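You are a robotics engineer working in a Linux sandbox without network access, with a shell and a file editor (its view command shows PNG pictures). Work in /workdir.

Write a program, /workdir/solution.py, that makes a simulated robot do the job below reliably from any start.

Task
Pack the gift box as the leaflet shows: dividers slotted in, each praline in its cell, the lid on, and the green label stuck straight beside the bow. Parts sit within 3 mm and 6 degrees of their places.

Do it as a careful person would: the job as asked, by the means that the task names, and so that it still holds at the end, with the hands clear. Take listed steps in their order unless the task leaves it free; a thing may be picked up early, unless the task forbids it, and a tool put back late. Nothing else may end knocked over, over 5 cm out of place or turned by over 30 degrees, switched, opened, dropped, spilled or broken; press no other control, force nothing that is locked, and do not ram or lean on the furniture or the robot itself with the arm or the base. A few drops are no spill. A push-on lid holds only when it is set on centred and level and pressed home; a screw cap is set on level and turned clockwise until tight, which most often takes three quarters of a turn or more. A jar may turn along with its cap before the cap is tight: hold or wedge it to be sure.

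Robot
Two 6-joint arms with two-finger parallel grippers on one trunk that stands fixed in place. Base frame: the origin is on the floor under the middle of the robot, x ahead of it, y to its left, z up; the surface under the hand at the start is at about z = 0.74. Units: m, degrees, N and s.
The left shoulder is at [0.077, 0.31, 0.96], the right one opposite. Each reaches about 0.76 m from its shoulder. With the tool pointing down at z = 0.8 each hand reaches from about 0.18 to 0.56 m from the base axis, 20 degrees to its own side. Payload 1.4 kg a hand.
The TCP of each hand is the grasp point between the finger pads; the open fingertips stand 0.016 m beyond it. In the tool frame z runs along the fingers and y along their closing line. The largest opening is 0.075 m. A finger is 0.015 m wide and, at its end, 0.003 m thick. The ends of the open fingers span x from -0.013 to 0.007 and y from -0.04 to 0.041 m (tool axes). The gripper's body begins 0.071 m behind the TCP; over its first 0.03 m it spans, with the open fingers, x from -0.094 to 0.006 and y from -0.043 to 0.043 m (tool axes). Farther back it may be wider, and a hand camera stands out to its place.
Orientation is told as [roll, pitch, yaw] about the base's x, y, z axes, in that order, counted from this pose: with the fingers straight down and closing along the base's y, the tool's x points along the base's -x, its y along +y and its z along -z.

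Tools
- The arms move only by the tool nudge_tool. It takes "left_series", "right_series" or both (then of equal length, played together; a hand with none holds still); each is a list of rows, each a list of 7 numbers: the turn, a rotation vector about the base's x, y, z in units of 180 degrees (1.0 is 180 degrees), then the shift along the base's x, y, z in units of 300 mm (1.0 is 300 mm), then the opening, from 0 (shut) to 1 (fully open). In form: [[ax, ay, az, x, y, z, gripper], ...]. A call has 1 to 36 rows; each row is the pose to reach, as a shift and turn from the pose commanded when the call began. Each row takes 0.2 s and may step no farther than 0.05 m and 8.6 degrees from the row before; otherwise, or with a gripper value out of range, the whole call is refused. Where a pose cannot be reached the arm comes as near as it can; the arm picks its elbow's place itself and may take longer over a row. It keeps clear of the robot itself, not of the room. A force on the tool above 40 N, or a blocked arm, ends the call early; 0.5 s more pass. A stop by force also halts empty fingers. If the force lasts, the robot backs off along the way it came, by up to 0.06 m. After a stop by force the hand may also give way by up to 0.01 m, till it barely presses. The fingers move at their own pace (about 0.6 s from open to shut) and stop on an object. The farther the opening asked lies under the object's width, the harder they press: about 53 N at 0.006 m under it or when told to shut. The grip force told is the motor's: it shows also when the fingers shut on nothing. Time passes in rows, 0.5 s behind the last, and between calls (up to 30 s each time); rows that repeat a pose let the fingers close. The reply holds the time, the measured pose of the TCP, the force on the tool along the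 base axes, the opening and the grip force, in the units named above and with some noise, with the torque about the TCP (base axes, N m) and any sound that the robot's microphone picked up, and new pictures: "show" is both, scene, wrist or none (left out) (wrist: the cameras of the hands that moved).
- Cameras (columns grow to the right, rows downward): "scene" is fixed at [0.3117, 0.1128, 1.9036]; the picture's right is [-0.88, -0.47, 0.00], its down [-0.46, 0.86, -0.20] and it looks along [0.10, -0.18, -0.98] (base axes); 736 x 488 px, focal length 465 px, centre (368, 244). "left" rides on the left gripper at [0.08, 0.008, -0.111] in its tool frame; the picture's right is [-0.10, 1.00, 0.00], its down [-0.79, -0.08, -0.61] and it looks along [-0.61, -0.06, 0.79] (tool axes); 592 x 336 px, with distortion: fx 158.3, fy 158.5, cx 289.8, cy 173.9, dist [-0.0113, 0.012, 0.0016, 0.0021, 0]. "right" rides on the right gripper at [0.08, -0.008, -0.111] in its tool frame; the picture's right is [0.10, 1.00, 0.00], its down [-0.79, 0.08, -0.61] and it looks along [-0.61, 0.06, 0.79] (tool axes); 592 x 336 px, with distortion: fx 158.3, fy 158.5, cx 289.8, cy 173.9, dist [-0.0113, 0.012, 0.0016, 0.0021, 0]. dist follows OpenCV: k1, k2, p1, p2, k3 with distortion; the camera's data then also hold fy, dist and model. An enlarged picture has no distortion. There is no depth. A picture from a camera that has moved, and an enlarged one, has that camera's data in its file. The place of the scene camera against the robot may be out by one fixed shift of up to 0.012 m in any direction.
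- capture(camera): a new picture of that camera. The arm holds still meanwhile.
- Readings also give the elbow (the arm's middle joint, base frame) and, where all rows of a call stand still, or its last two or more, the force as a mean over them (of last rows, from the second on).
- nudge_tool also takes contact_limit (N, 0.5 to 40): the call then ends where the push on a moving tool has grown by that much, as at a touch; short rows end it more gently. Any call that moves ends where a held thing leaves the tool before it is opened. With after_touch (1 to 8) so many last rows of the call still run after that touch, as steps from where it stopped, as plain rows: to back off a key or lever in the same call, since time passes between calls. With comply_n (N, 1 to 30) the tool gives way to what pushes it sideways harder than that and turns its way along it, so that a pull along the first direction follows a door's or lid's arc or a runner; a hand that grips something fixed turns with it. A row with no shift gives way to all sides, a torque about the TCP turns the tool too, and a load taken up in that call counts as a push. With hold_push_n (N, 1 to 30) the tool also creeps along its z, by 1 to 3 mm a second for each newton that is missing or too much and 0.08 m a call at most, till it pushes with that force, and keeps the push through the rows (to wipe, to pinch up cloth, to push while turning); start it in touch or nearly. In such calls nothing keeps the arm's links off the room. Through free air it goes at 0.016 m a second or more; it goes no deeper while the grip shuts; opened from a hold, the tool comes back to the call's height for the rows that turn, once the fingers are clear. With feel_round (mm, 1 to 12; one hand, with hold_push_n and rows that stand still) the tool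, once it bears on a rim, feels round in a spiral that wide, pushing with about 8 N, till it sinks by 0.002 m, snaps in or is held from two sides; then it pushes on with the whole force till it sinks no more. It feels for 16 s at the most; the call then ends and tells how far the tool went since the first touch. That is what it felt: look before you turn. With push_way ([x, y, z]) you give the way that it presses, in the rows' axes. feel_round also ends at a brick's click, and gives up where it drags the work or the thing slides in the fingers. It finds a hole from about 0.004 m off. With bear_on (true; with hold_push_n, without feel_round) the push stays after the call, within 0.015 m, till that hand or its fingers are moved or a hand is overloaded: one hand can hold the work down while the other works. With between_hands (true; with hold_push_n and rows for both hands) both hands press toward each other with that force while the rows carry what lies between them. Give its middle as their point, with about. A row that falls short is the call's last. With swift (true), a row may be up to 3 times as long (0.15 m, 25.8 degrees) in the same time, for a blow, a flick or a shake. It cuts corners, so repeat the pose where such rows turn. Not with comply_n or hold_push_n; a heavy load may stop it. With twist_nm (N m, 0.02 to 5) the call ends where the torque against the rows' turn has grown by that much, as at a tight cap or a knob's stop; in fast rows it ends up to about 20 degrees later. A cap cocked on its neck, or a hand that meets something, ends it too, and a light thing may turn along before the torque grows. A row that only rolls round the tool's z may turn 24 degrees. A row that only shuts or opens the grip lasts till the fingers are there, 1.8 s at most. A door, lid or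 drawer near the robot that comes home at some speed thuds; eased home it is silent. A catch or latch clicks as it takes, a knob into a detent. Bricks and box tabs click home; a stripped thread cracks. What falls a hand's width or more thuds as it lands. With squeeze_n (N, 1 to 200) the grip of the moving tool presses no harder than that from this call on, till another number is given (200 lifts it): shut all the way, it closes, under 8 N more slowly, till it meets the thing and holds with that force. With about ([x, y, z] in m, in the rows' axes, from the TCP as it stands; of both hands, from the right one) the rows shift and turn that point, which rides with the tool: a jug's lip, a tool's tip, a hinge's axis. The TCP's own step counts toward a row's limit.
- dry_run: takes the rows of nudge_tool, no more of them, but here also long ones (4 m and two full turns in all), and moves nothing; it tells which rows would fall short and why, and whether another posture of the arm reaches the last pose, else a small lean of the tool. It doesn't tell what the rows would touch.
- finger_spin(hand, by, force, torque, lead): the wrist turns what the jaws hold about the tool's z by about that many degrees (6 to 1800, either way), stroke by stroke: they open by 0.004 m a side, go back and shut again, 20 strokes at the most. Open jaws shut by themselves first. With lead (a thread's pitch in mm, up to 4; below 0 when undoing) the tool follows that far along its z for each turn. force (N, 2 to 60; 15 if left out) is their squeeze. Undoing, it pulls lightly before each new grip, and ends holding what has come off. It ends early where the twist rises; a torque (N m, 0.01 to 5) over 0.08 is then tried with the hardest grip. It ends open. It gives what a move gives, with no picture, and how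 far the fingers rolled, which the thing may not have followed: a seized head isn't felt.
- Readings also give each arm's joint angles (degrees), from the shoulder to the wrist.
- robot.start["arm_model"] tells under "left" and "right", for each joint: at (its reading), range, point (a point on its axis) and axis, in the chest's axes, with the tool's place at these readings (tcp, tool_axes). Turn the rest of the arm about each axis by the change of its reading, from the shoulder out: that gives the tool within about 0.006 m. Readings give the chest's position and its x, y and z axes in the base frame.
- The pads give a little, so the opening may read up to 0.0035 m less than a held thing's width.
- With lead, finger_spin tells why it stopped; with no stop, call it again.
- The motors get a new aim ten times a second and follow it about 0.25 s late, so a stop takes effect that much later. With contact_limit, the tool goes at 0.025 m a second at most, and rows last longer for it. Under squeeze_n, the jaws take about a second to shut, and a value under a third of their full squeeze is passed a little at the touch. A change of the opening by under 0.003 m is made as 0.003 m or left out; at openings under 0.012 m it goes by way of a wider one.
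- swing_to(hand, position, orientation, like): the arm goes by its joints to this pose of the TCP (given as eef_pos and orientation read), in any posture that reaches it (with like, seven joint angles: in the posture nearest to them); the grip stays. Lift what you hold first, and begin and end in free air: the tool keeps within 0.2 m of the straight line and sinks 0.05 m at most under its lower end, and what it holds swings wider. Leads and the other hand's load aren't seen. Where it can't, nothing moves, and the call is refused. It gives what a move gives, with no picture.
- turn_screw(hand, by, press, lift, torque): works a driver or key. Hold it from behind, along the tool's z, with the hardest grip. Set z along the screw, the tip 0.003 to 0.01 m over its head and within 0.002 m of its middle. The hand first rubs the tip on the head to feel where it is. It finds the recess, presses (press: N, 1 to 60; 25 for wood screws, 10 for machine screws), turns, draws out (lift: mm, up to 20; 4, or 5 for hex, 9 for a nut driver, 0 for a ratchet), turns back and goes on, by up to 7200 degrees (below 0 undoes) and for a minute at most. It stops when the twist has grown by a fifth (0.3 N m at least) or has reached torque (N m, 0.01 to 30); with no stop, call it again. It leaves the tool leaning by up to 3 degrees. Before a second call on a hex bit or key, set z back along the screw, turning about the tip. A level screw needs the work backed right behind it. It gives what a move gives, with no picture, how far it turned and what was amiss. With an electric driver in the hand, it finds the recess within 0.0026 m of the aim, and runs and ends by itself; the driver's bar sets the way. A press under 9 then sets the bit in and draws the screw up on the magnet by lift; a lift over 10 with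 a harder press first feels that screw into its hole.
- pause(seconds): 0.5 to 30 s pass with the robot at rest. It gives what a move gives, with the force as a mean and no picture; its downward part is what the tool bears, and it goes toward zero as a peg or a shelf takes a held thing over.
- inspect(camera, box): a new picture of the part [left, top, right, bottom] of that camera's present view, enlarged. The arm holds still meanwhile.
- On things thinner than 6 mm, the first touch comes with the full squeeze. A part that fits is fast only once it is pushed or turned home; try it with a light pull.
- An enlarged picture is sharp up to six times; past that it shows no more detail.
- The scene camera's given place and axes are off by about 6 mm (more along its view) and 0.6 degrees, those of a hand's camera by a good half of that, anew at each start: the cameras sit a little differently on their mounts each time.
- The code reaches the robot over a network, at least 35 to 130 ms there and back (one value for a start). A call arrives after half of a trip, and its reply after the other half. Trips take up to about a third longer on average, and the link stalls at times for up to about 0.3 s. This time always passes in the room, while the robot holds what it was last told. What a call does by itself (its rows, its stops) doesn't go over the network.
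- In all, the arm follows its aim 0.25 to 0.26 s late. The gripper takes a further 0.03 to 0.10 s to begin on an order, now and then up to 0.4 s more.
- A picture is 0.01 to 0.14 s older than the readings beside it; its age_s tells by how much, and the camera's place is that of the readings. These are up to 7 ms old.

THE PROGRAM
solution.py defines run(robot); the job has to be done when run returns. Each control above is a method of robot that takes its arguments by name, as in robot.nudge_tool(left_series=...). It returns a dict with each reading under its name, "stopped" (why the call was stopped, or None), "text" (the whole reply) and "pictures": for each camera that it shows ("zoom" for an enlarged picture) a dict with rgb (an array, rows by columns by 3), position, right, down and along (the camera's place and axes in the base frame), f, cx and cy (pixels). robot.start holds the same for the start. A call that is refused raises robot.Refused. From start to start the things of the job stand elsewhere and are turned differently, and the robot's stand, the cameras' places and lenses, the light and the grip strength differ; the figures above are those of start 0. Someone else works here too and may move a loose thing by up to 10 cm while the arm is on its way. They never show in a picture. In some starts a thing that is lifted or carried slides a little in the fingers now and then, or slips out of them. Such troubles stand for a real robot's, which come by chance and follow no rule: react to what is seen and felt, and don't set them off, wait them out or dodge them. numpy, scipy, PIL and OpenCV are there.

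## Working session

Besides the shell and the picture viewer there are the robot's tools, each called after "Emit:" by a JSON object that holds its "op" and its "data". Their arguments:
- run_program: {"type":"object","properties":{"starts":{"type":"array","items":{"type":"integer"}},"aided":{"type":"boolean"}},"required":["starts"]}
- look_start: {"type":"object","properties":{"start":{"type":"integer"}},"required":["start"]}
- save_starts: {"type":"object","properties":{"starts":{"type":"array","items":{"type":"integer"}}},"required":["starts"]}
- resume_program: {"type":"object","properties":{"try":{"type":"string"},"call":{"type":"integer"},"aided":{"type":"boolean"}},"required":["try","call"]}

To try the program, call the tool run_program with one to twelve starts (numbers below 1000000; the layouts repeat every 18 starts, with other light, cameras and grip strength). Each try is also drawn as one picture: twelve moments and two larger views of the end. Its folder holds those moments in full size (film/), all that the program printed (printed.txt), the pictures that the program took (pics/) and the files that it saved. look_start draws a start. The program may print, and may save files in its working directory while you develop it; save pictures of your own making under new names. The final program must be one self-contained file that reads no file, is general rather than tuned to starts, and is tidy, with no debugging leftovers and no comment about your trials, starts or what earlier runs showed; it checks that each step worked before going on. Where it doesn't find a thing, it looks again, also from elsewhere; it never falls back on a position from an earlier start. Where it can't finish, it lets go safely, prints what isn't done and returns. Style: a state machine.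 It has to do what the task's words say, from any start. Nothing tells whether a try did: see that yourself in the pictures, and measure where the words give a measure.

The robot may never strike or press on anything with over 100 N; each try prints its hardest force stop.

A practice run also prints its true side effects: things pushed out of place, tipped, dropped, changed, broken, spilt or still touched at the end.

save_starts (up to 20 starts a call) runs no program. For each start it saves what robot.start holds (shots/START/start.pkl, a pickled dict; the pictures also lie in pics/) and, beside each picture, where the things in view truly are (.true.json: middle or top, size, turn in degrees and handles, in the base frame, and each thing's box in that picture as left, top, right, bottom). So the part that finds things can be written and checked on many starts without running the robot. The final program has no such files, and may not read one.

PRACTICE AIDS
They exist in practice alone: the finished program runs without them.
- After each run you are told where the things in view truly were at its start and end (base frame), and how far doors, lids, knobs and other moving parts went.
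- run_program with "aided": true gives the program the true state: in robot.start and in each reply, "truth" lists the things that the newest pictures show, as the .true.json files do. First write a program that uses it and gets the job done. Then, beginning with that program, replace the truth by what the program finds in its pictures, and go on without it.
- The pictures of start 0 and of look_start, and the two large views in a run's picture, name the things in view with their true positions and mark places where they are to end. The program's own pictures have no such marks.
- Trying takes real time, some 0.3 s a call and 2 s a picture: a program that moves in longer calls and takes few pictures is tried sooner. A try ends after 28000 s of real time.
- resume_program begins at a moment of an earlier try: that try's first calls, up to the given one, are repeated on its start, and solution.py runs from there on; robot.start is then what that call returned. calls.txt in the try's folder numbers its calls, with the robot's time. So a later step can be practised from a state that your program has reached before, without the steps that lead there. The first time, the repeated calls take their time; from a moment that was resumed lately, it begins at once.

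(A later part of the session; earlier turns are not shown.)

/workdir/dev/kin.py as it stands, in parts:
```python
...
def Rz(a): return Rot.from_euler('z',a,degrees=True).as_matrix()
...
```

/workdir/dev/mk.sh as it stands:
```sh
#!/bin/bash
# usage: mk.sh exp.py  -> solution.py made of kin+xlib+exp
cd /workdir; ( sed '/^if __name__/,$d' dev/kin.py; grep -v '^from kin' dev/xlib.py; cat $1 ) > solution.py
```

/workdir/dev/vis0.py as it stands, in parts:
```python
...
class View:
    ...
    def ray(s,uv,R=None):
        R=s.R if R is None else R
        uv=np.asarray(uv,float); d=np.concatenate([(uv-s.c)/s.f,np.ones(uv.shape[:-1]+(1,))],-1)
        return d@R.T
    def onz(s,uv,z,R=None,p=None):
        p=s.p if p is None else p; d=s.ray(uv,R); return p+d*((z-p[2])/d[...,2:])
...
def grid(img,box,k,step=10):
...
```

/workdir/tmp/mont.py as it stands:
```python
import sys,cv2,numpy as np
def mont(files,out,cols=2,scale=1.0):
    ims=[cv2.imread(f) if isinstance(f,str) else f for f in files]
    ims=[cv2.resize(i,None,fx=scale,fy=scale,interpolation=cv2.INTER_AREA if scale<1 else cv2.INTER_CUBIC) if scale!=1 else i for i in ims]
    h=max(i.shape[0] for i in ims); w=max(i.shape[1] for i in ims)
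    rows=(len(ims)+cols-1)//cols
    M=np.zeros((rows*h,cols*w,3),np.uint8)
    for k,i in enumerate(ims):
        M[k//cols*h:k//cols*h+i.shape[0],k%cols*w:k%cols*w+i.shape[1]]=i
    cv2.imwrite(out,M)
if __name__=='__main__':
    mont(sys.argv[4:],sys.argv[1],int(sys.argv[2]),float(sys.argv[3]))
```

View /workdir/tmp/a.png

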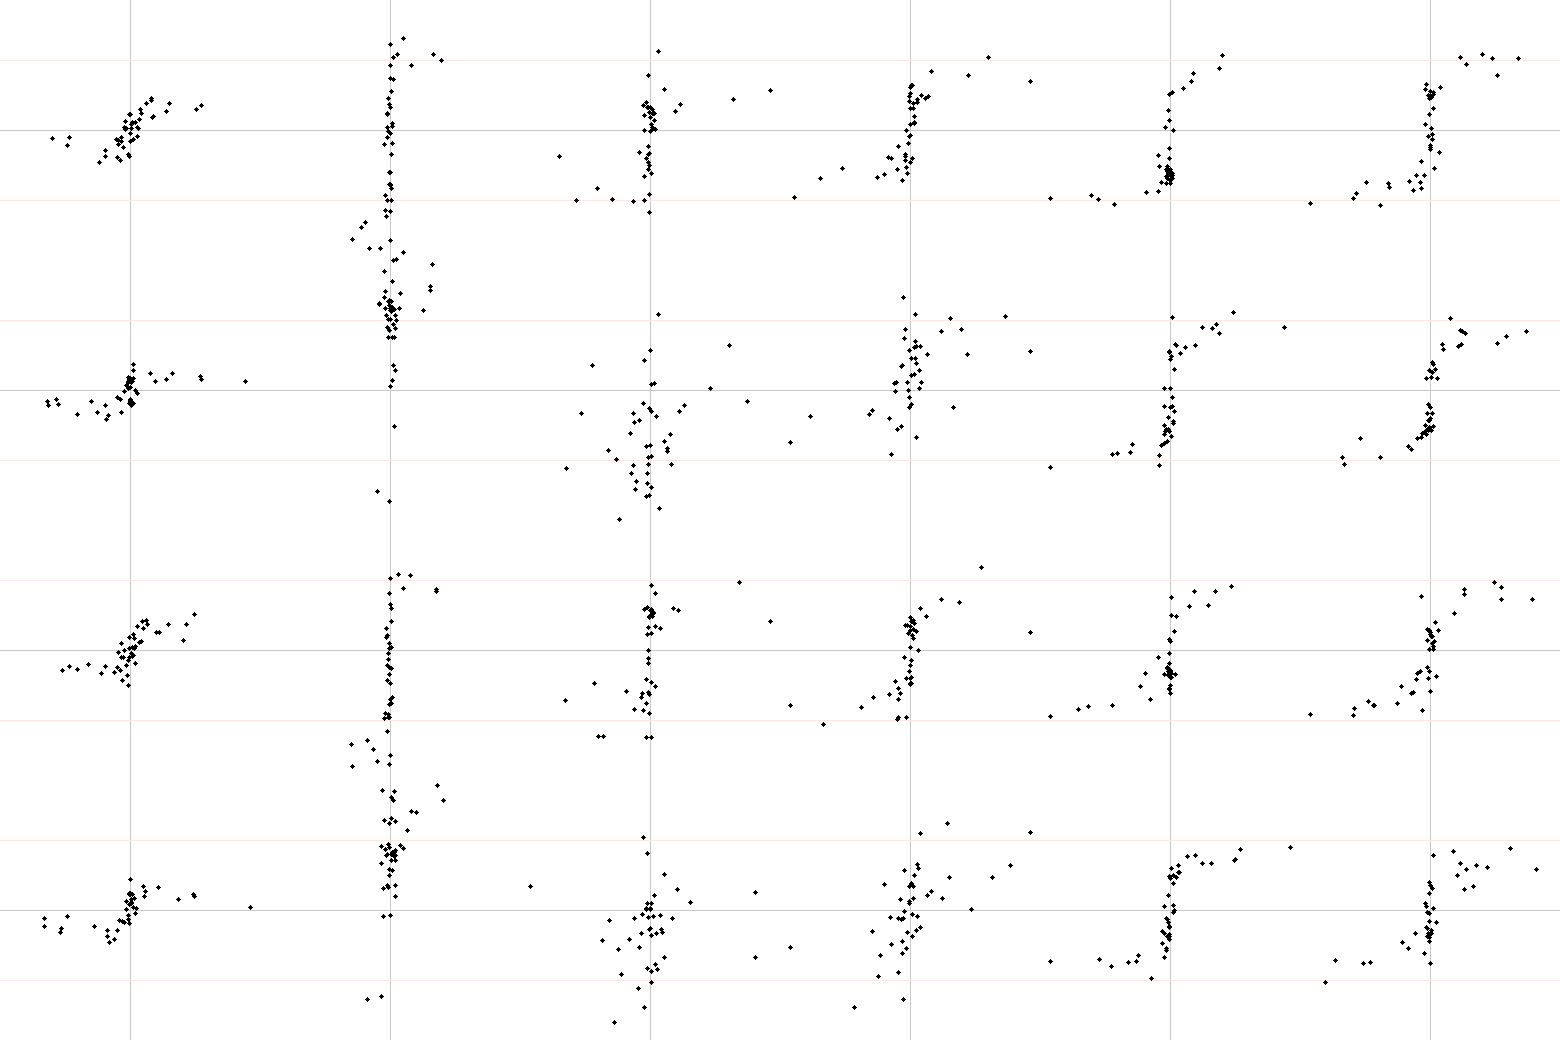

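```bash
cd /workdir
python3 - <<'E'
import pickle,numpy as np,json,sys
sys.path.insert(0,'dev')
from vis0 import *
np.set_printoptions(precision=2,suppress=True,linewidth=220)
def uv(c): c=np.asarray(c,float)+4; return np.array([np.log(c[0]/c[1]),np.log(c[2]/c[1])])
for i in range(18):
    s=pickle.load(open(f'shots/{i}/start.pkl','rb')); out=[]
    for cam in ['scene','left','right']:
        im=s['pictures'][cam]['rgb'].astype(float); v=View(s['pictures'][cam])
        yy,xx=np.mgrid[:im.shape[0]:3,:im.shape[1]:3]; P=v.onz(np.stack([xx,yy],-1),.74); d=v.ray(np.stack([xx,yy],-1))
        ok=(P[...,0]>.22)&(P[...,0]<.6)&(P[...,1]>-.6)&(P[...,1]<.45)&(d[...,2]<0)
        c=im[yy[ok],xx[ok]]; c=c[c.sum(1)>np.percentile(c.sum(1),50)]
        m=np.median(c,0); out.append(f'{cam[0]} {m[1]:.0f} {uv(m)}')
    v=View(s['pictures']['scene']); T=json.load(open(f'shots/{i}/pics/000_scene.true.json'))['things']
    print(i,' | '.join(out))
E
```

```text
0 s 150 [-0.01 -0.12] | l 158 [-0.01 -0.11] | r 136 [ 0.03 -0.19]
1 s 165 [-0.04 -0.05] | l 165 [-0.04 -0.07] | r 158 [ 0.02 -0.1 ]
2 s 156 [ 0.01 -0.11] | l 160 [ 0.01 -0.12] | r 129 [-0.05 -0.09]
3 s 163 [-0.01 -0.11] | l 167 [ 0.02 -0.12] | r 150 [ 0.03 -0.15]
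4 s 162 [ 0.02 -0.11] | l 190 [ 0.06 -0.12] | r 189 [ 0.05 -0.13]
5 s 169 [ 0.03 -0.14] | l 141 [-0.02 -0.11] | r 176 [ 0.01 -0.12]
6 s 196 [ 0.   -0.13] | l 180 [ 0.07 -0.17] | r 148 [ 0.03 -0.16]
7 s 136 [ 0.02 -0.11] | l 136 [-0.01 -0.06] | r 171 [-0.02 -0.08]
8 s 158 [ 0.02 -0.15] | l 160 [ 0.05 -0.2 ] | r 167 [ 0.02 -0.16]
9 s 186 [-0.01 -0.13] | l 160 [ 0.01 -0.12] | r 186 [ 0.02 -0.15]
10 s 173 [-0.01 -0.11] | l 204 [ 0.01 -0.14] | r 165 [ 0.01 -0.12]
11 s 134 [ 0.02 -0.16] | l 154 [ 0.02 -0.14] | r 160 [ 0.04 -0.17]
12 s 155 [ 0.1  -0.18] | l 129 [ 0.07 -0.16] | r 168 [ 0.05 -0.16]
13 s 159 [ 0.01 -0.18] | l 137 [ 0.05 -0.2 ] | r 146 [-0.01 -0.14]
14 s 147 [ 0.02 -0.1 ] | l 135 [ 0.   -0.09] | r 143 [ 0.  -0.1]
15 s 145 [ 0.06 -0.15] | l 159 [ 0.01 -0.16] | r 150 [ 0.01 -0.18]
16 s 137 [ 0.03 -0.14] | l 149 [ 0.01 -0.13] | r 121 [ 0.05 -0.14]
17 s 146 [ 0.09 -0.18] | l 152 [ 0.01 -0.14] | r 137 [ 0.02 -0.15]
```

```bash
cd /workdir/runs/005_start7; python3 ../../tmp/mont.py ../../tmp/a.png 4 0.66 right?.png right1?.png left?.png left1?.png; python3 - <<'E'
import sys; sys.path.insert(0,'/workdir/dev')
from vis0 import *
im=cv2.imread('../004_start15/b2.png'); a=grid(im,(180,140,340,200),6); im=cv2.imread('../003_start16/box.png'); b=grid(im,(220,70,380,150),6)
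cv2.imwrite('/workdir/tmp/b.png',np.vstack([a,b]))
E
```

```text
(no output)
```

View /workdir/tmp/a.png

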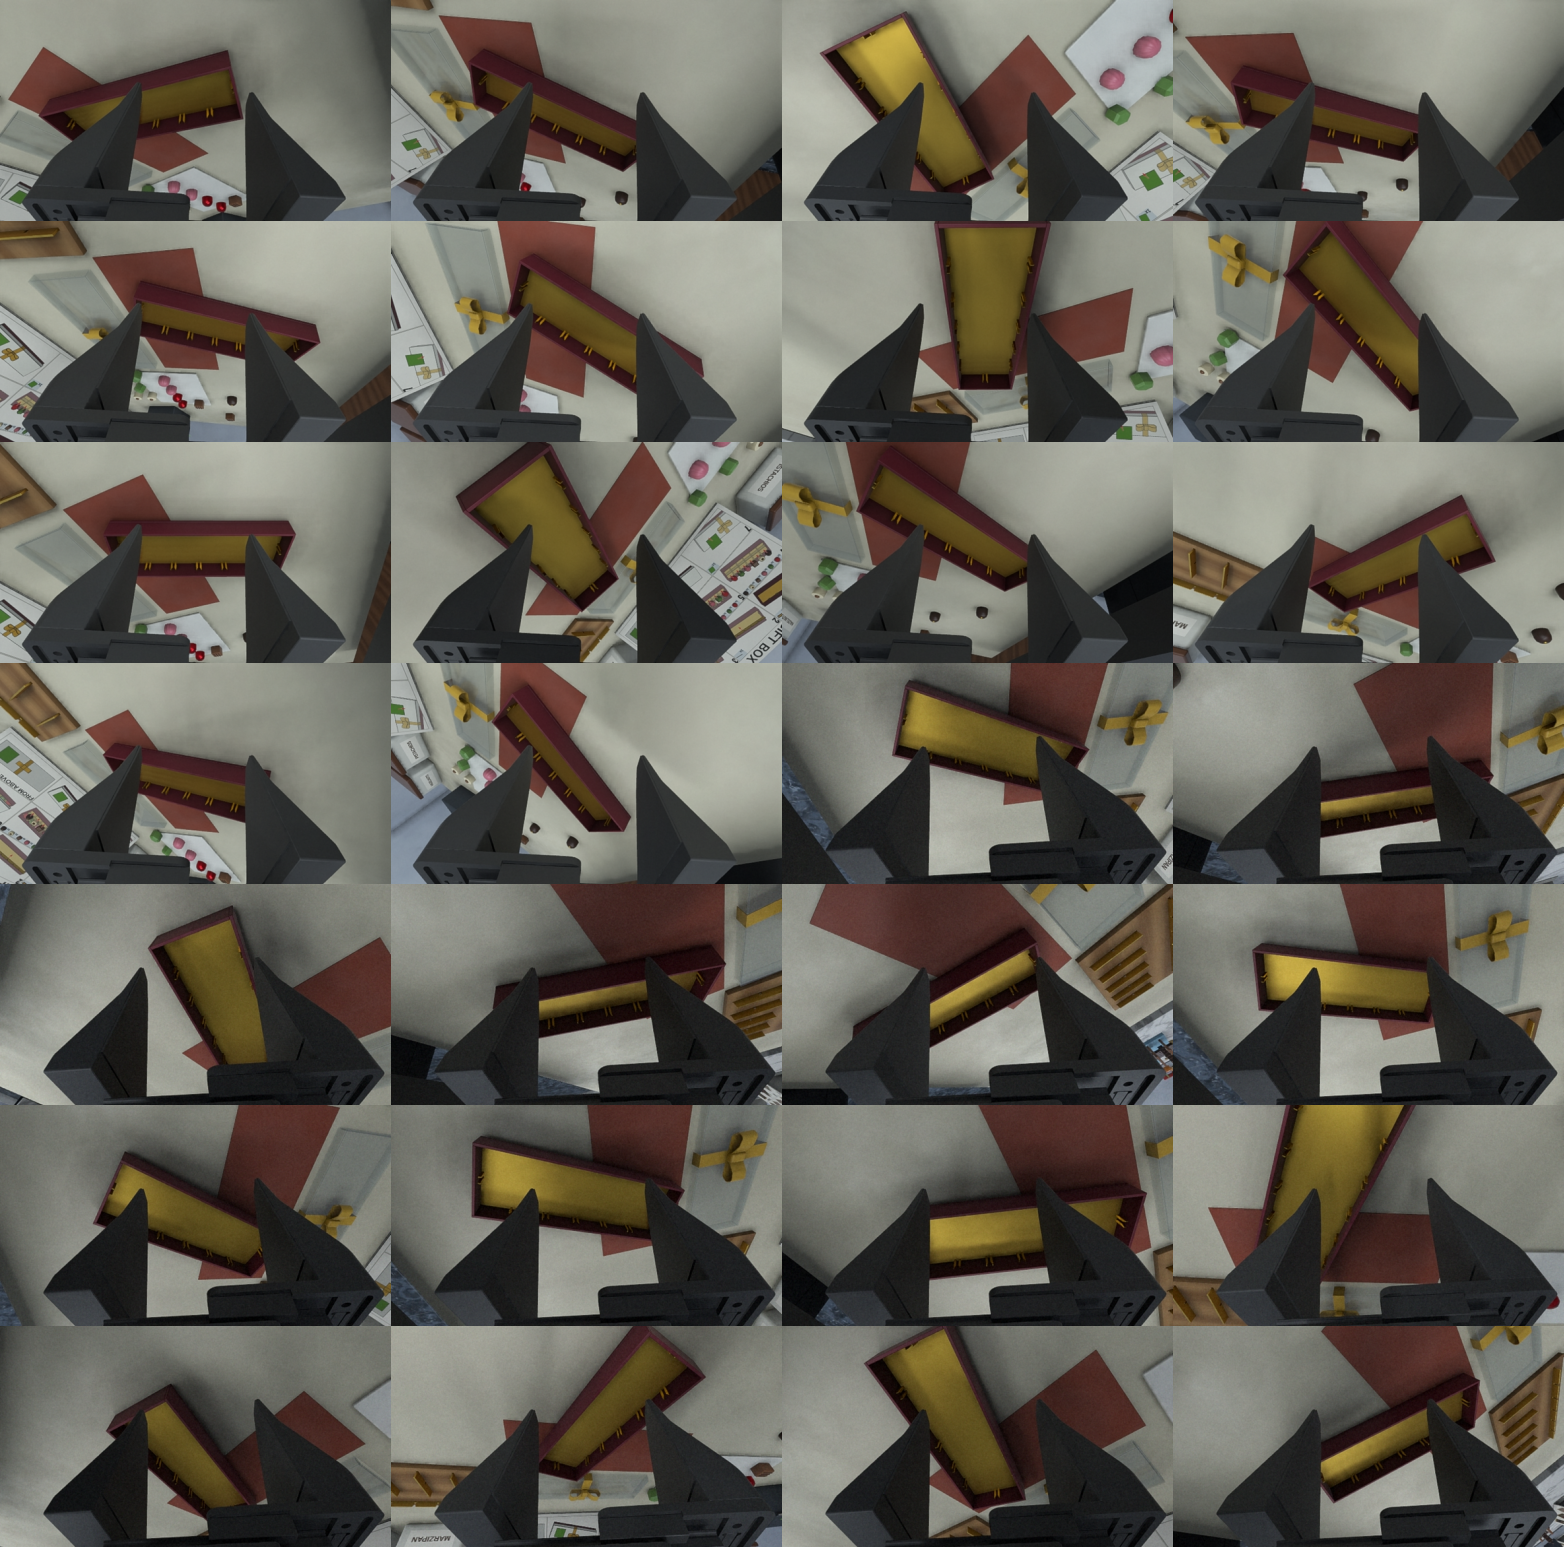

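View /workdir/tmp/b.png

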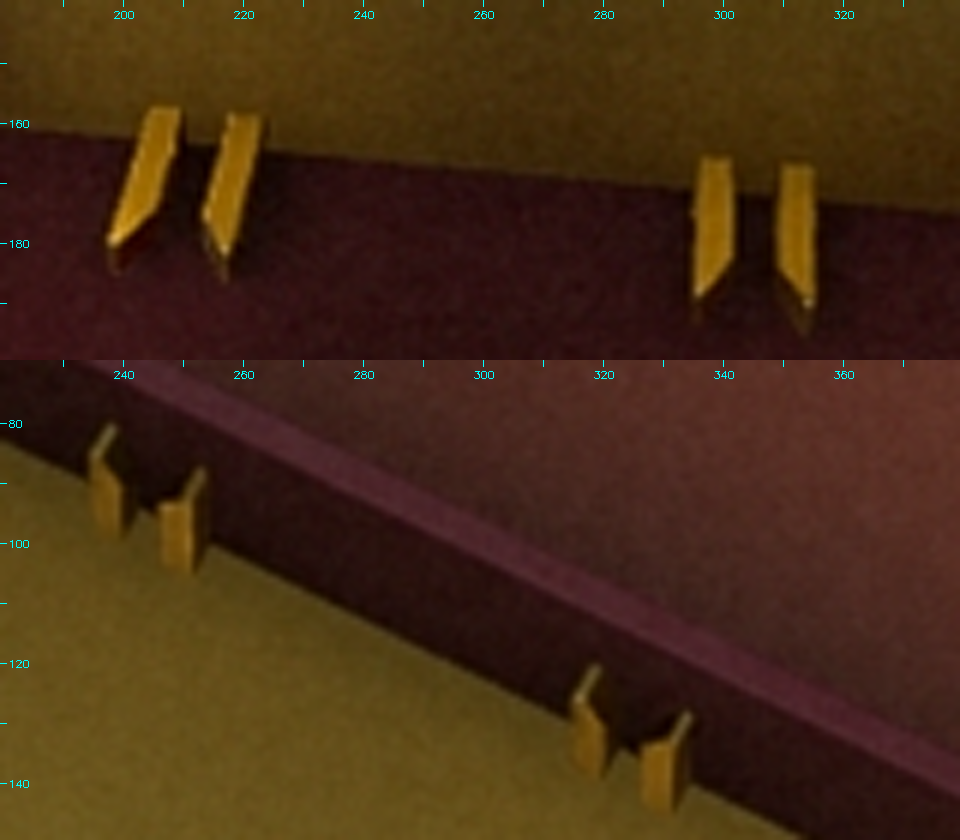

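```bash
cd /workdir; cat > dev/vis1.py <<'E'
import numpy as np, cv2
from functools import cached_property
from scipy.spatial.transform import Rotation as Rot
from kin import *
def pose(R=np.eye(3),p=(0,0,0)):
    T=np.eye(4);T[:3,:3]=R;T[:3,3]=p;return T
inv=np.linalg.inv
def apply(T,P): return np.asarray(P,float)@T[:3,:3].T+T[:3,3]
def twist(x): return pose(Rot.from_rotvec(x[3:]).as_matrix(),x[:3])
def untwist(T): return np.r_[T[:3,3],Rot.from_matrix(T[:3,:3]).as_rotvec()]
def ramp(x,a,b): return np.clip((x-a)/(b-a),0,1)
class View:
    def __init__(s,p):
        s.rgb=p['rgb'].astype(np.float32); s.f=p['f']; s.c=np.array([p['cx']-.5,p['cy']-.5])
        u,_,vt=np.linalg.svd(np.array([p['right'],p['down'],p['along']],float).T); s.T=pose(u@vt,p['position'])
        s.size=np.array(s.rgb.shape[1::-1])
        soft=cv2.GaussianBlur(s.rgb,(0,0),.8)+4
        s.u=np.log(soft[...,0]/soft[...,1]); s.v=np.log(soft[...,2]/soft[...,1]); s.lum=soft.mean(2)
    def pix(s,C): return C[...,:2]/np.maximum(C[...,2:],1e-3)*s.f+s.c
    def proj(s,P): return s.pix(apply(inv(s.T),P))
    def ray(s,uv):
        uv=np.asarray(uv,float); return np.concatenate([(uv-s.c)/s.f,np.ones(uv.shape[:-1]+(1,))],-1)@s.T[:3,:3].T
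    def onz(s,uv,z):
        d=s.ray(uv); return s.T[:3,3]+d*((z-s.T[2,3])/d[...,2:])
    def sample(s,img,uv):
        uv=uv.astype(np.float32)
        return cv2.remap(img,uv[...,0],uv[...,1],cv2.INTER_LINEAR,borderMode=cv2.BORDER_REPLICATE)
    @cached_property
    def maroon(s): return ramp(s.u,.25,.45)*ramp(s.v-.0,-.16,-.02)
    @cached_property
    def gold(s): return ramp(-s.v,.5,.8)*ramp(s.u,-.1,0)*ramp(-s.u,-.7,-.55)
    @cached_property
    def finger(s): return ramp(-np.hypot(s.u,s.v),-.3,-.2)*ramp(-s.lum,-85,-70)
    @cached_property
    def beside_box(s): return (1-s.maroon)*(1-s.finger)
def seek(view,uv,n,inside,outside,rad):
    """offset along n of the inside->outside step"""
    s=np.arange(-rad-4,rad+4.01,.5); at=uv[:,None]+n[:,None]*s[None,:,None]
    a=view.sample(inside,at); b=view.sample(outside,at); k=len(s)-16
    A=sum(a[:,j:j+k] for j in (2,4))/2; B=sum(b[:,j:j+k] for j in (12,14))/2
    col=view.sample(view.rgb,at); g=np.linalg.norm(col[:,10:10+k]-col[:,6:6+k],axis=2)
    q=np.minimum(A,B); sc=np.where(q>.5,q*g/(g+15)*(1-.3*np.abs(s[8:8+k])/rad),0)
    j=sc.argmax(1); i=np.arange(len(uv)); ok=sc[i,j]>0
    w=col[i[:,None],j[:,None]+np.arange(3,14)]
    d=w[:,-1]-w[:,0]; t=((w-w[:,:1])*d[:,None]).sum(2)/((d*d).sum(1)[:,None]+1e-6)
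    gr=np.maximum(np.diff(t,axis=1),0)**2
    off=s[j+8]+(gr*(np.arange(10)-4.5)*.5).sum(1)/(gr.sum(1)+1e-9)
    q=uv+n*off[:,None]
    ok&=(q>4).all(1)&(q<view.size-5).all(1)&((d*d).sum(1)>100)
    return q,ok
def segment(a,b,inward,step=.002,trim=.002):
    a,b=np.array(a,float),np.array(b,float); L=np.linalg.norm(b-a); d=(b-a)/L
    t=np.linspace(trim,L-trim,max(2,int(L/step)))
    return np.hstack([a+d*t[:,None],np.tile(d,(len(t),1)),np.tile(inward,(len(t),1))])
def track(view,model,T0,sigma,radii,start=None,dbg=None):
    """T0 prior pose (base frame) with sigma (6, object axes); model(cam)-> [(rows,inside,outside)]"""
    C0=inv(view.T)@T0; C=C0 if start is None else inv(view.T)@start; W=np.diag(1/np.asarray(sigma,float)**2)
    for rad in radii:
        P,Q,N=[],[],[];tot=0
        for E,ins,out in model(inv(C)[:3,3]):
            uv=view.pix(apply(C,E[:,:3])); t=view.pix(apply(C,E[:,:3]+E[:,3:6]*1e-4))-uv
            n=t[:,::-1]*[1,-1]/(np.linalg.norm(t,axis=1,keepdims=True)+1e-12)
            n*=-np.sign(((view.pix(apply(C,E[:,:3]+E[:,6:9]*1e-4))-uv)*n).sum(1))[:,None]
            q,ok=seek(view,uv,n,getattr(view,ins),getattr(view,out),rad)
            P.append(E[ok,:3]);Q.append(q[ok]);N.append(n[ok])
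        P,Q,N=map(np.vstack,(P,Q,N))
        for it in range(6):
            sc=max(.4,rad/2**(it+1)*.8,rad/10)
            c=apply(C,P); r=((view.pix(c)-Q)*N).sum(1)
            g=np.c_[N,-(N*c[:,:2]).sum(1)/c[:,2]]*(view.f/c[:,2:])@C[:3,:3]
            J=np.c_[g,np.cross(P,g)]; w=1/(1+(r/sc)**2)**2/(sc*sc*6)
            H=J.T@(J*w[:,None])+W; C=C@twist(-np.linalg.solve(H,J.T@(w*r)+W@untwist(inv(C0)@C)))
    good=np.abs(r)<.8
    if dbg is not None: dbg.update(P=P,Q=Q,N=N,good=good,r=r)
    return view.T@C,np.linalg.inv(H),int(good.sum())
BOX=dict(L=.239,W=.082,H=.030,t=.0025,fl=.003)
def box_model(cam,B=BOX):
    outer,inner=[],[]; up=np.array([0,0,1.]); H=B['H']
    for n,a,b in (((1,0,0),B['L']/2,B['W']/2),((-1,0,0),B['L']/2,B['W']/2),((0,1,0),B['W']/2,B['L']/2),((0,-1,0),B['W']/2,B['L']/2)):
        n=np.array(n,float); t=np.cross(up,n); ai,bi=a-B['t'],b-B['t']
        if cam@n>a: outer.append(segment(n*a-t*b,n*a+t*b,up))
        else: outer.append(segment(n*a-t*b+up*H,n*a+t*b+up*H,-n))
        if cam@n>ai: inner.append(segment(n*ai-t*bi+up*H,n*ai+t*bi+up*H,n))
        else:
            E=segment(n*ai-t*bi+up*B['fl'],n*ai+t*bi+up*B['fl'],up)
            x=E[:,:3]+(cam-E[:,:3])*((H-B['fl'])/(cam[2]-B['fl']))
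            inner.append(E[(np.abs(x[:,0])<B['L']/2-B['t'])&(np.abs(x[:,1])<B['W']/2-B['t'])])
    return [(np.vstack(outer),'maroon','beside_box'),(np.vstack(inner),'maroon','gold')]
def draw(view,dbg,name):
    im=view.rgb[:,:,::-1].astype(np.uint8).copy()
    for q,g in zip(dbg['Q'],dbg['good']): im[int(round(q[1])),int(round(q[0]))]=(0,255,0) if g else (255,0,255)
    cv2.imwrite(name,im)
E
cat > dev/t2.py <<'E'
import pickle,sys,time; sys.path.insert(0,'/workdir/dev')
from vis1 import *
from scipy.optimize import least_squares
np.set_printoptions(precision=2,suppress=True,linewidth=200)
out={}
for s in (7,15):
  L=[l for l in pickle.load(open(f'/workdir/runs/005_start{s}/log.pkl','rb')) if l['cam']!='scene']
  out[s]=[]
  for l in L[(3 if s==15 else 0):]:
    b=[t for t in l['truth'] if 'box' in t['name']][0]; T0=pose(Rz(b['yaw']),[*b['centre'][:2],.74]); v=View(l['pic']); d={}
    t=time.time();T,cov,n=track(v,box_model,T0,[.02]*3+[.06]*3,[30,16,8,4,2,2],dbg=d)
    E=T0@inv(T); tcp=np.array(l['read'][l['cam']+'_eef_pos'])
    print(s,l['name'],n,len(d['r']),'%.2f'%np.median(np.abs(d['r'])),'sd',np.sqrt(np.diag(cov))*([1e3]*3+[57]*3),'dtcp',(apply(E,tcp)-tcp)*1e3,'rot',np.degrees(untwist(E)[3:]))
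    draw(v,d,f'/workdir/tmp/fit_{s}_{l["name"]}.png'); out[s].append((l['cam'],l['read'],v.T,v.f,v.c,T0,T,cov,d))
pickle.dump(out,open('/workdir/tmp/fits.pkl','wb'))
E
python3 dev/t2.py
```

```text
7 right0 388 434 0.09 sd [0.12 0.24 0.24 0.15 0.13 0.11] dtcp [-2.91  2.38 -1.78] rot [ 0.2  -2.06 -2.33]
7 right1 353 426 0.17 sd [0.46 0.33 0.23 0.15 0.3  0.35] dtcp [ 1.47 -2.14  1.02] rot [ 0.58 -0.81 -1.51]
7 right2 246 311 0.14 sd [0.12 0.29 0.42 0.43 0.18 0.08] dtcp [ 3.27  2.59 -4.02] rot [-1.29 -1.25 -2.54]
7 right3 331 428 0.13 sd [0.3  0.33 0.22 0.14 0.21 0.25] dtcp [-2.7  -1.04 -1.36] rot [-0.25 -1.38 -2.3 ]
7 right4 299 375 0.10 sd [0.31 0.52 0.43 0.14 0.3  0.33] dtcp [ 1.35  0.32 -1.28] rot [-0.81 -0.85 -1.75]
7 right5 277 355 0.10 sd [0.35 0.39 0.47 0.2  0.31 0.21] dtcp [-3.59 -0.12  0.45] rot [ 1.24 -2.29 -2.29]
7 right6 298 396 0.13 sd [0.15 0.09 0.18 0.26 0.07 0.04] dtcp [ 1.76  2.2  -3.5 ] rot [-0.57 -2.86 -2.27]
7 right7 322 361 0.14 sd [0.15 0.29 0.38 0.2  0.21 0.15] dtcp [-2.16 -0.58 -0.03] rot [ 0.77 -1.47 -2.31]
7 right8 296 353 0.10 sd [0.32 0.35 0.37 0.15 0.53 0.42] dtcp [ 2.04 -0.43 -2.06] rot [-0.75 -1.18 -1.23]
7 right9 330 437 0.11 sd [0.14 0.11 0.17 0.27 0.07 0.05] dtcp [0.97 2.19 2.22] rot [ 0.53 -1.25 -2.62]
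7 right10 368 430 0.15 sd [0.13 0.44 0.45 0.14 0.23 0.21] dtcp [-0.89  0.   -1.62] rot [-0.8  -0.67 -2.09]
7 right11 363 492 0.13 sd [0.12 0.27 0.28 0.17 0.12 0.11] dtcp [-0.87  1.3  -1.61] rot [ 0.12 -2.54 -2.07]
7 right12 263 347 0.12 sd [0.36 0.58 0.42 0.2  0.25 0.3 ] dtcp [-2.05 -0.26  0.89] rot [ 1.42 -2.07 -2.34]
7 right13 386 492 0.15 sd [0.17 0.46 0.33 0.12 0.23 0.28] dtcp [-0.68 -3.05  2.1 ] rot [-0.32 -0.3  -2.14]
7 left0 297 338 0.14 sd [0.1  0.24 0.38 0.27 0.28 0.11] dtcp [ 6.76  0.09 -3.36] rot [ 3.25  2.47 -2.19]
7 left1 177 193 0.14 sd [20.    1.94  1.25  0.38  0.59  0.89] dtcp [10.44 -1.57 -3.51] rot [ 2.82  2.07 -2.51]
7 left2 152 171 0.10 sd [0.34 0.79 1.29 0.83 0.41 0.21] dtcp [ 7.65  4.43 -3.  ] rot [ 2.48  0.63 -2.11]
7 left3 214 249 0.14 sd [0.94 0.9  0.59 0.19 0.29 0.37] dtcp [-3.48  2.66 -4.6 ] rot [ 2.25  1.8  -2.39]
7 left4 175 194 0.12 sd [0.78 0.98 0.76 0.25 0.47 0.54] dtcp [ 7.8  -4.18 -6.88] rot [ 1.74  1.62 -2.11]
7 left5 218 265 0.16 sd [0.45 0.58 0.78 0.41 0.54 0.25] dtcp [  0.59   4.44 -10.13] rot [ 0.57  1.89 -1.91]
7 left6 241 291 0.14 sd [0.12 0.6  0.75 0.44 0.22 0.12] dtcp [ 3.01  4.74 -7.8 ] rot [ 1.93  1.98 -2.07]
7 left7 243 282 0.13 sd [0.13 0.26 0.35 0.26 0.36 0.16] dtcp [ 5.18  2.32 -6.37] rot [ 2.76  2.36 -1.89]
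7 left8 202 220 0.08 sd [1.12 0.74 0.89 0.32 0.38 0.23] dtcp [ 0.99  2.66 -6.76] rot [ 2.58  2.91 -2.58]
7 left9 168 181 0.10 sd [20.    0.11  0.25  0.35  0.26  0.06] dtcp [ 8.21  5.73 -6.35] rot [ 2.29  2.07 -2.61]
7 left10 184 244 0.13 sd [0.36 0.77 0.85 0.38 0.2  0.14] dtcp [ 6.48  3.68 -6.01] rot [ 1.63  2.27 -2.01]
7 left11 334 441 0.17 sd [0.16 0.24 0.28 0.17 0.13 0.11] dtcp [ 5.73 12.77 -5.91] rot [ 3.04  1.03 -2.67]
7 left12 275 363 0.17 sd [0.13 0.22 0.29 0.26 0.14 0.08] dtcp [ 5.79  2.32 -5.99] rot [ 1.76  1.78 -2.06]
7 left13 264 318 0.17 sd [0.26 0.47 0.37 0.19 0.3  0.32] dtcp [ -1.38   1.04 -10.37] rot [ 2.74  2.02 -2.34]
15 right3 275 289 0.12 sd [1.48 0.37 0.58 0.29 0.28 0.17] dtcp [ 2.48 -8.23  2.75] rot [-0.82  2.05  0.77]
15 right4 215 238 0.15 sd [0.93 0.37 0.75 0.32 0.43 0.2 ] dtcp [ 1.91 -6.73  1.89] rot [-1.37  1.87  0.61]
15 right5 263 296 0.12 sd [0.54 0.12 0.42 0.27 0.39 0.07] dtcp [-2.24 -4.81 -3.01] rot [-0.88 -1.25  0.42]
15 right6 329 340 0.15 sd [0.21 0.21 0.33 0.19 0.22 0.14] dtcp [ 0.92 -4.02  1.75] rot [-1.28  1.17  1.04]
15 right7 241 254 0.10 sd [0.99 0.11 0.32 0.28 0.42 0.07] dtcp [ 0.87 -2.45  1.05] rot [-1.28  1.3   0.46]
15 right8 202 215 0.09 sd [2.02 0.56 0.8  0.4  0.37 0.19] dtcp [ 1.97 -7.09  0.6 ] rot [-0.65  2.36  0.4 ]
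15 right9 268 314 0.13 sd [0.19 0.31 0.47 0.21 0.46 0.24] dtcp [-0.4  -1.28  0.63] rot [-1.51  1.17  0.87]
15 right10 155 157 0.09 sd [0.35 0.19 0.57 0.49 0.49 0.11] dtcp [ 2.   -6.72  0.95] rot [-1.33  1.22  0.16]
15 right11 259 323 0.14 sd [0.9  0.2  0.26 0.53 0.21 0.06] dtcp [ 3.8  -4.65  0.37] rot [-1.2   2.17 -0.05]
15 right12 396 437 0.10 sd [0.18 0.16 0.17 0.14 0.22 0.15] dtcp [-0.12 -5.86  1.19] rot [-1.25  1.47  0.99]
15 right13 325 420 0.15 sd [0.34 0.43 0.35 0.18 0.12 0.15] dtcp [-1.39 -3.13 -1.33] rot [-0.81  1.58 -0.  ]
15 left0 209 300 0.39 sd [0.63 0.19 1.06 0.56 0.49 0.14] dtcp [ 1.48 -5.6  12.74] rot [ 3.22 -1.77  1.96]
15 left1 249 297 0.20 sd [0.79 0.15 0.61 0.35 0.29 0.09] dtcp [-1.64  0.36  2.21] rot [ 1.47 -2.48  1.75]
15 left2 250 287 0.21 sd [0.34 0.26 0.44 0.24 0.19 0.1 ] dtcp [ 1.33  4.63 12.91] rot [ 3.15 -4.18  1.84]
15 left3 280 296 0.12 sd [0.13 0.27 0.39 0.51 0.21 0.07] dtcp [ 4.68 -0.78  5.18] rot [-0.34 -0.56  1.91]
15 left4 244 297 0.27 sd [1.17 0.16 0.53 0.36 0.59 0.12] dtcp [-4.65  5.96  7.46] rot [ 0.43 -3.04  1.77]
15 left5 151 155 0.11 sd [0.72 0.54 0.68 0.41 0.22 0.17] dtcp [-0.76  5.9   7.87] rot [ 1.15 -1.27  2.62]
15 left6 320 410 0.23 sd [0.53 0.29 0.6  0.31 0.18 0.1 ] dtcp [0.21 1.38 6.16] rot [ 0.24 -1.38  2.33]
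15 left7 153 177 0.12 sd [0.6  0.49 0.62 1.09 0.16 0.08] dtcp [1.43 3.12 5.72] rot [-0.24 -0.53  2.7 ]
15 left8 272 317 0.15 sd [0.42 0.26 0.44 0.2  0.13 0.08] dtcp [-1.49  1.21 -1.51] rot [ 1.62 -2.14  1.54]
15 left9 307 330 0.18 sd [0.61 0.13 0.55 0.34 0.23 0.07] dtcp [0.55 0.96 1.52] rot [ 0.87 -2.44  2.27]
15 left10 265 322 0.15 sd [0.2  0.14 0.29 0.34 0.12 0.05] dtcp [-0.5   2.01  2.39] rot [-0.02 -2.22  2.51]
15 left11 242 363 0.38 sd [0.65 0.14 0.78 0.32 0.41 0.08] dtcp [ 8.67  7.19 20.04] rot [0.29 6.71 1.49]
15 left12 109 123 0.16 sd [0.81 1.6  3.01 1.29 0.89 0.46] dtcp [ 7.25 -1.27  9.58] rot [3.55 1.07 0.68]
15 left13 254 290 0.23 sd [0.59 0.31 0.73 0.3  0.54 0.18] dtcp [-2.06  3.07 14.38] rot [ 2.37 -4.1   2.19]
```

```bash
cd /workdir; cat > dev/t3.py <<'E'
import pickle,sys; sys.path.insert(0,'/workdir/dev')
from vis1 import *
np.set_printoptions(precision=2,suppress=True,linewidth=200)
F=pickle.load(open('/workdir/tmp/fits.pkl','rb'))
# dims: linearised, poses eliminated
def dP(P):
    B=BOX; ax,ay=np.abs(P[:,0]),np.abs(P[:,1]); D=np.zeros((len(P),3,5))
    ox=np.isclose(ax,B['L']/2);oy=np.isclose(ay,B['W']/2);ix=np.isclose(ax,B['L']/2-B['t']);iy=np.isclose(ay,B['W']/2-B['t'])
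    D[:,1,0]=(oy|iy)*np.sign(P[:,1])/2; D[:,2,1]=np.isclose(P[:,2],B['H']); D[:,0,2]=-1.*ix*np.sign(P[:,0]);D[:,1,2]=-1.*iy*np.sign(P[:,1]); D[:,2,3]=np.isclose(P[:,2],B['fl'])
    return D
for s in F:
 for h in ('right','left'):
  A=0;b=0
  for cam,rd,Tv,f,cc,T0,T,cov,d in F[s]:
    if cam!=h: continue
    C=inv(Tv)@T;k=np.abs(d['r'])<1.2;P,N,r=d['P'][k],d['N'][k],d['r'][k];c=apply(C,P)
    g=np.c_[N,-(N*c[:,:2]).sum(1)/c[:,2]]*(f/c[:,2:])@C[:3,:3]; J=np.c_[g,np.cross(P,g)]
    K=np.einsum('ni,nij->nj',g,dP(P))*1e-3; K[:,4]=1
    w=1/(1+(r/.4)**2); Pj=np.linalg.solve(J.T@(J*w[:,None])+np.eye(6)*10,(J*w[:,None]).T@np.c_[K,r]); Z=np.c_[K,r]-J@Pj
    A=A+Z[:,:5].T@(Z[:,:5]*w[:,None]); b=b+Z[:,:5].T@(w*Z[:,5])
  print(s,h,'dW dH dt dfl bias',-np.linalg.solve(A,b),np.sqrt(np.diag(np.linalg.inv(A))))
E
python3 dev/t3.py;  python3 tmp/mont.py tmp/a.png 3 0.85 tmp/fit_15_left{0,2,11}.png tmp/fit_7_right{2,6,13}.png
```

```text
7 right dW dH dt dfl bias [ 0.08 -0.05  0.32  0.96 -0.19] [0.27 0.2  0.23 0.16 0.17]
7 left dW dH dt dfl bias [ 0.1  -0.39  0.25  0.68 -0.07] [0.42 0.48 0.38 0.33 0.3 ]
15 right dW dH dt dfl bias [-0.13  0.2   0.17  0.96 -0.18] [0.35 0.44 0.31 0.32 0.2 ]
15 left dW dH dt dfl bias [-0.29 -0.24  0.05  0.4  -0.09] [0.41 0.45 0.44 0.51 0.24]
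```

View /workdir/tmp/a.png

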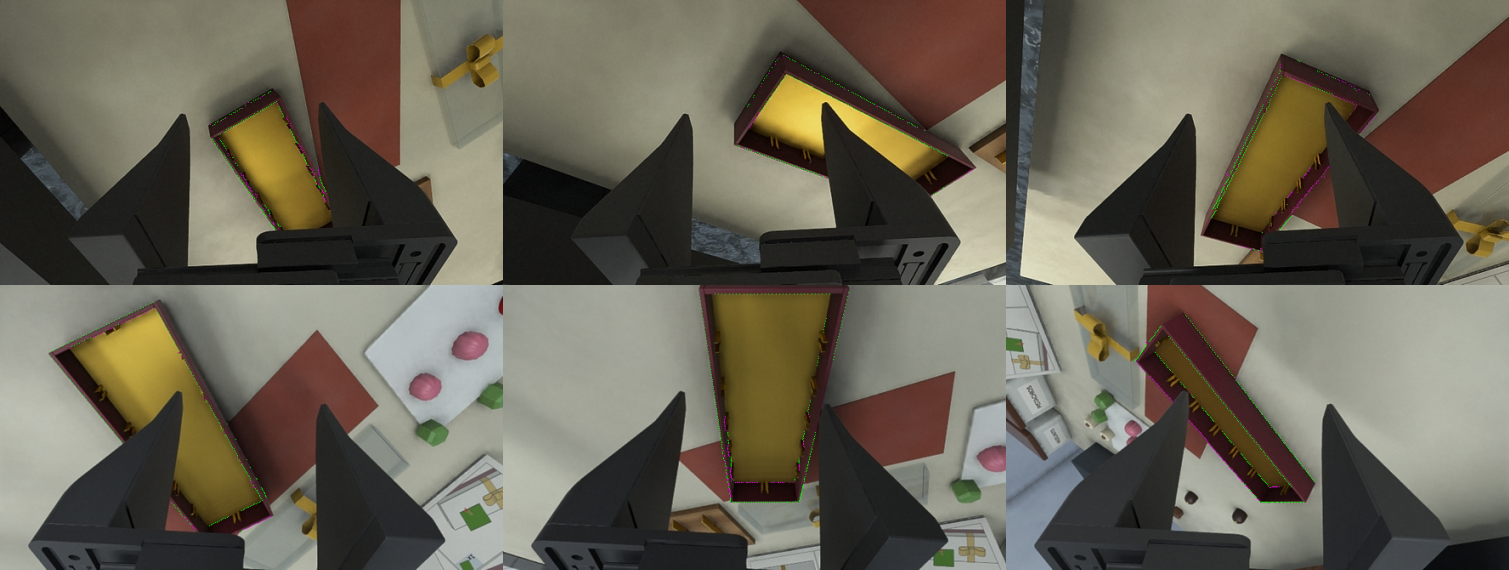

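```bash
cd /workdir; cat > dev/t4.py <<'E'
import pickle,sys; sys.path.insert(0,'/workdir/dev')
from vis1 import *
np.set_printoptions(precision=2,suppress=True,linewidth=200)
def prof(s,name,a,b):
    l=[l for l in pickle.load(open(f'/workdir/runs/005_start{s}/log.pkl','rb')) if l['name']==name][0]; v=View(l['pic'])
    uv=np.linspace(a,b,int(np.abs(np.subtract(a,b)).max())+1)[None]
    print(s,name); 
    for c,u,w in zip(v.sample(v.rgb,uv)[0],v.sample(v.u,uv)[0],v.sample(v.v,uv)[0]): print('(%d %d %d|%.2f %.2f)'%(*c,u,w),end=' ')
    print()
prof(15,'left11',(420,150),(390,140))
prof(15,'left2',(300,175),(310,140))
prof(7,'right2',(120,160),(145,140))
E
python3 dev/t4.py
```

```text
15 left11
(57 31 31|0.49 -0.03) (63 33 35|0.57 0.03) (68 37 39|0.62 0.04) (48 18 19|0.74 0.03) (43 14 14|0.87 -0.00) (43 16 16|0.90 -0.01) (42 14 14|0.92 -0.02) (42 14 14|0.90 -0.04) (43 16 14|0.86 -0.06) (43 15 15|0.88 -0.04) (43 15 14|0.89 -0.05) (41 14 13|0.88 -0.09) (41 15 12|0.86 -0.14) (39 13 10|0.84 -0.15) (41 15 14|0.82 -0.11) (41 16 14|0.79 -0.11) (38 15 12|0.75 -0.14) (37 15 12|0.66 -0.15) (32 14 10|0.53 -0.16) (36 23 19|0.37 -0.18) (47 38 32|0.23 -0.19) (41 37 30|0.14 -0.19) (34 31 25|0.10 -0.20) (32 29 25|0.06 -0.17) (30 31 27|0.02 -0.14) (30 30 27|0.02 -0.12) (33 33 28|0.02 -0.11) (35 33 30|0.03 -0.10) (34 34 30|0.02 -0.11) (32 33 28|0.00 -0.12) (33 32 30|0.01 -0.09) 
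15 left2
(29 12 10|0.75 -0.15) (29 12 10|0.70 -0.15) (27 11 10|0.70 -0.13) (27 12 10|0.68 -0.12) (26 11 10|0.68 -0.13) (25 10 8|0.68 -0.16) (25 11 8|0.65 -0.18) (28 15 11|0.59 -0.21) (26 13 9|0.60 -0.22) (24 10 7|0.64 -0.22) (24 10 7|0.64 -0.25) (25 13 8|0.61 -0.30) (22 10 6|0.61 -0.29) (19 9 6|0.60 -0.25) (17 8 6|0.62 -0.23) (14 5 2|0.69 -0.38) (13 3 0|0.56 -0.71) (35 24 8|0.37 -0.90) (43 31 6|0.31 -1.13) (47 34 4|0.29 -1.35) (54 41 8|0.26 -1.30) (64 49 13|0.25 -1.17) (74 58 17|0.24 -1.12) (82 65 19|0.23 -1.10) (94 74 21|0.23 -1.06) (110 85 29|0.23 -1.01) (121 95 33|0.23 -0.99) (130 103 36|0.22 -0.99) (141 114 40|0.21 -0.99) (147 119 41|0.21 -0.99) (155 126 45|0.20 -0.99) (160 131 46|0.19 -0.98) (169 138 50|0.19 -0.97) (178 147 54|0.19 -0.97) (185 154 57|0.18 -0.96) (189 157 57|0.18 -0.96) 
7 right2
(166 167 155|0.01 -0.06) (172 164 156|0.07 -0.04) (101 74 74|0.26 0.01) (103 62 70|0.45 0.09) (95 56 64|0.53 0.12) (41 13 17|0.72 0.12) (34 14 14|0.75 0.01) (33 16 14|0.64 -0.08) (34 16 15|0.61 -0.08) (33 17 15|0.58 -0.09) (32 16 14|0.56 -0.12) (32 17 14|0.53 -0.15) (32 18 14|0.52 -0.18) (31 17 13|0.50 -0.20) (28 15 11|0.50 -0.21) (25 13 10|0.52 -0.26) (24 13 5|0.48 -0.60) (37 26 8|0.28 -0.80) (79 66 32|0.18 -0.76) (81 68 25|0.17 -0.86) (91 77 29|0.16 -0.90) (101 86 33|0.16 -0.89) (109 91 35|0.17 -0.89) (115 96 37|0.17 -0.89) (120 100 39|0.17 -0.89) (125 106 41|0.16 -0.89) 
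```

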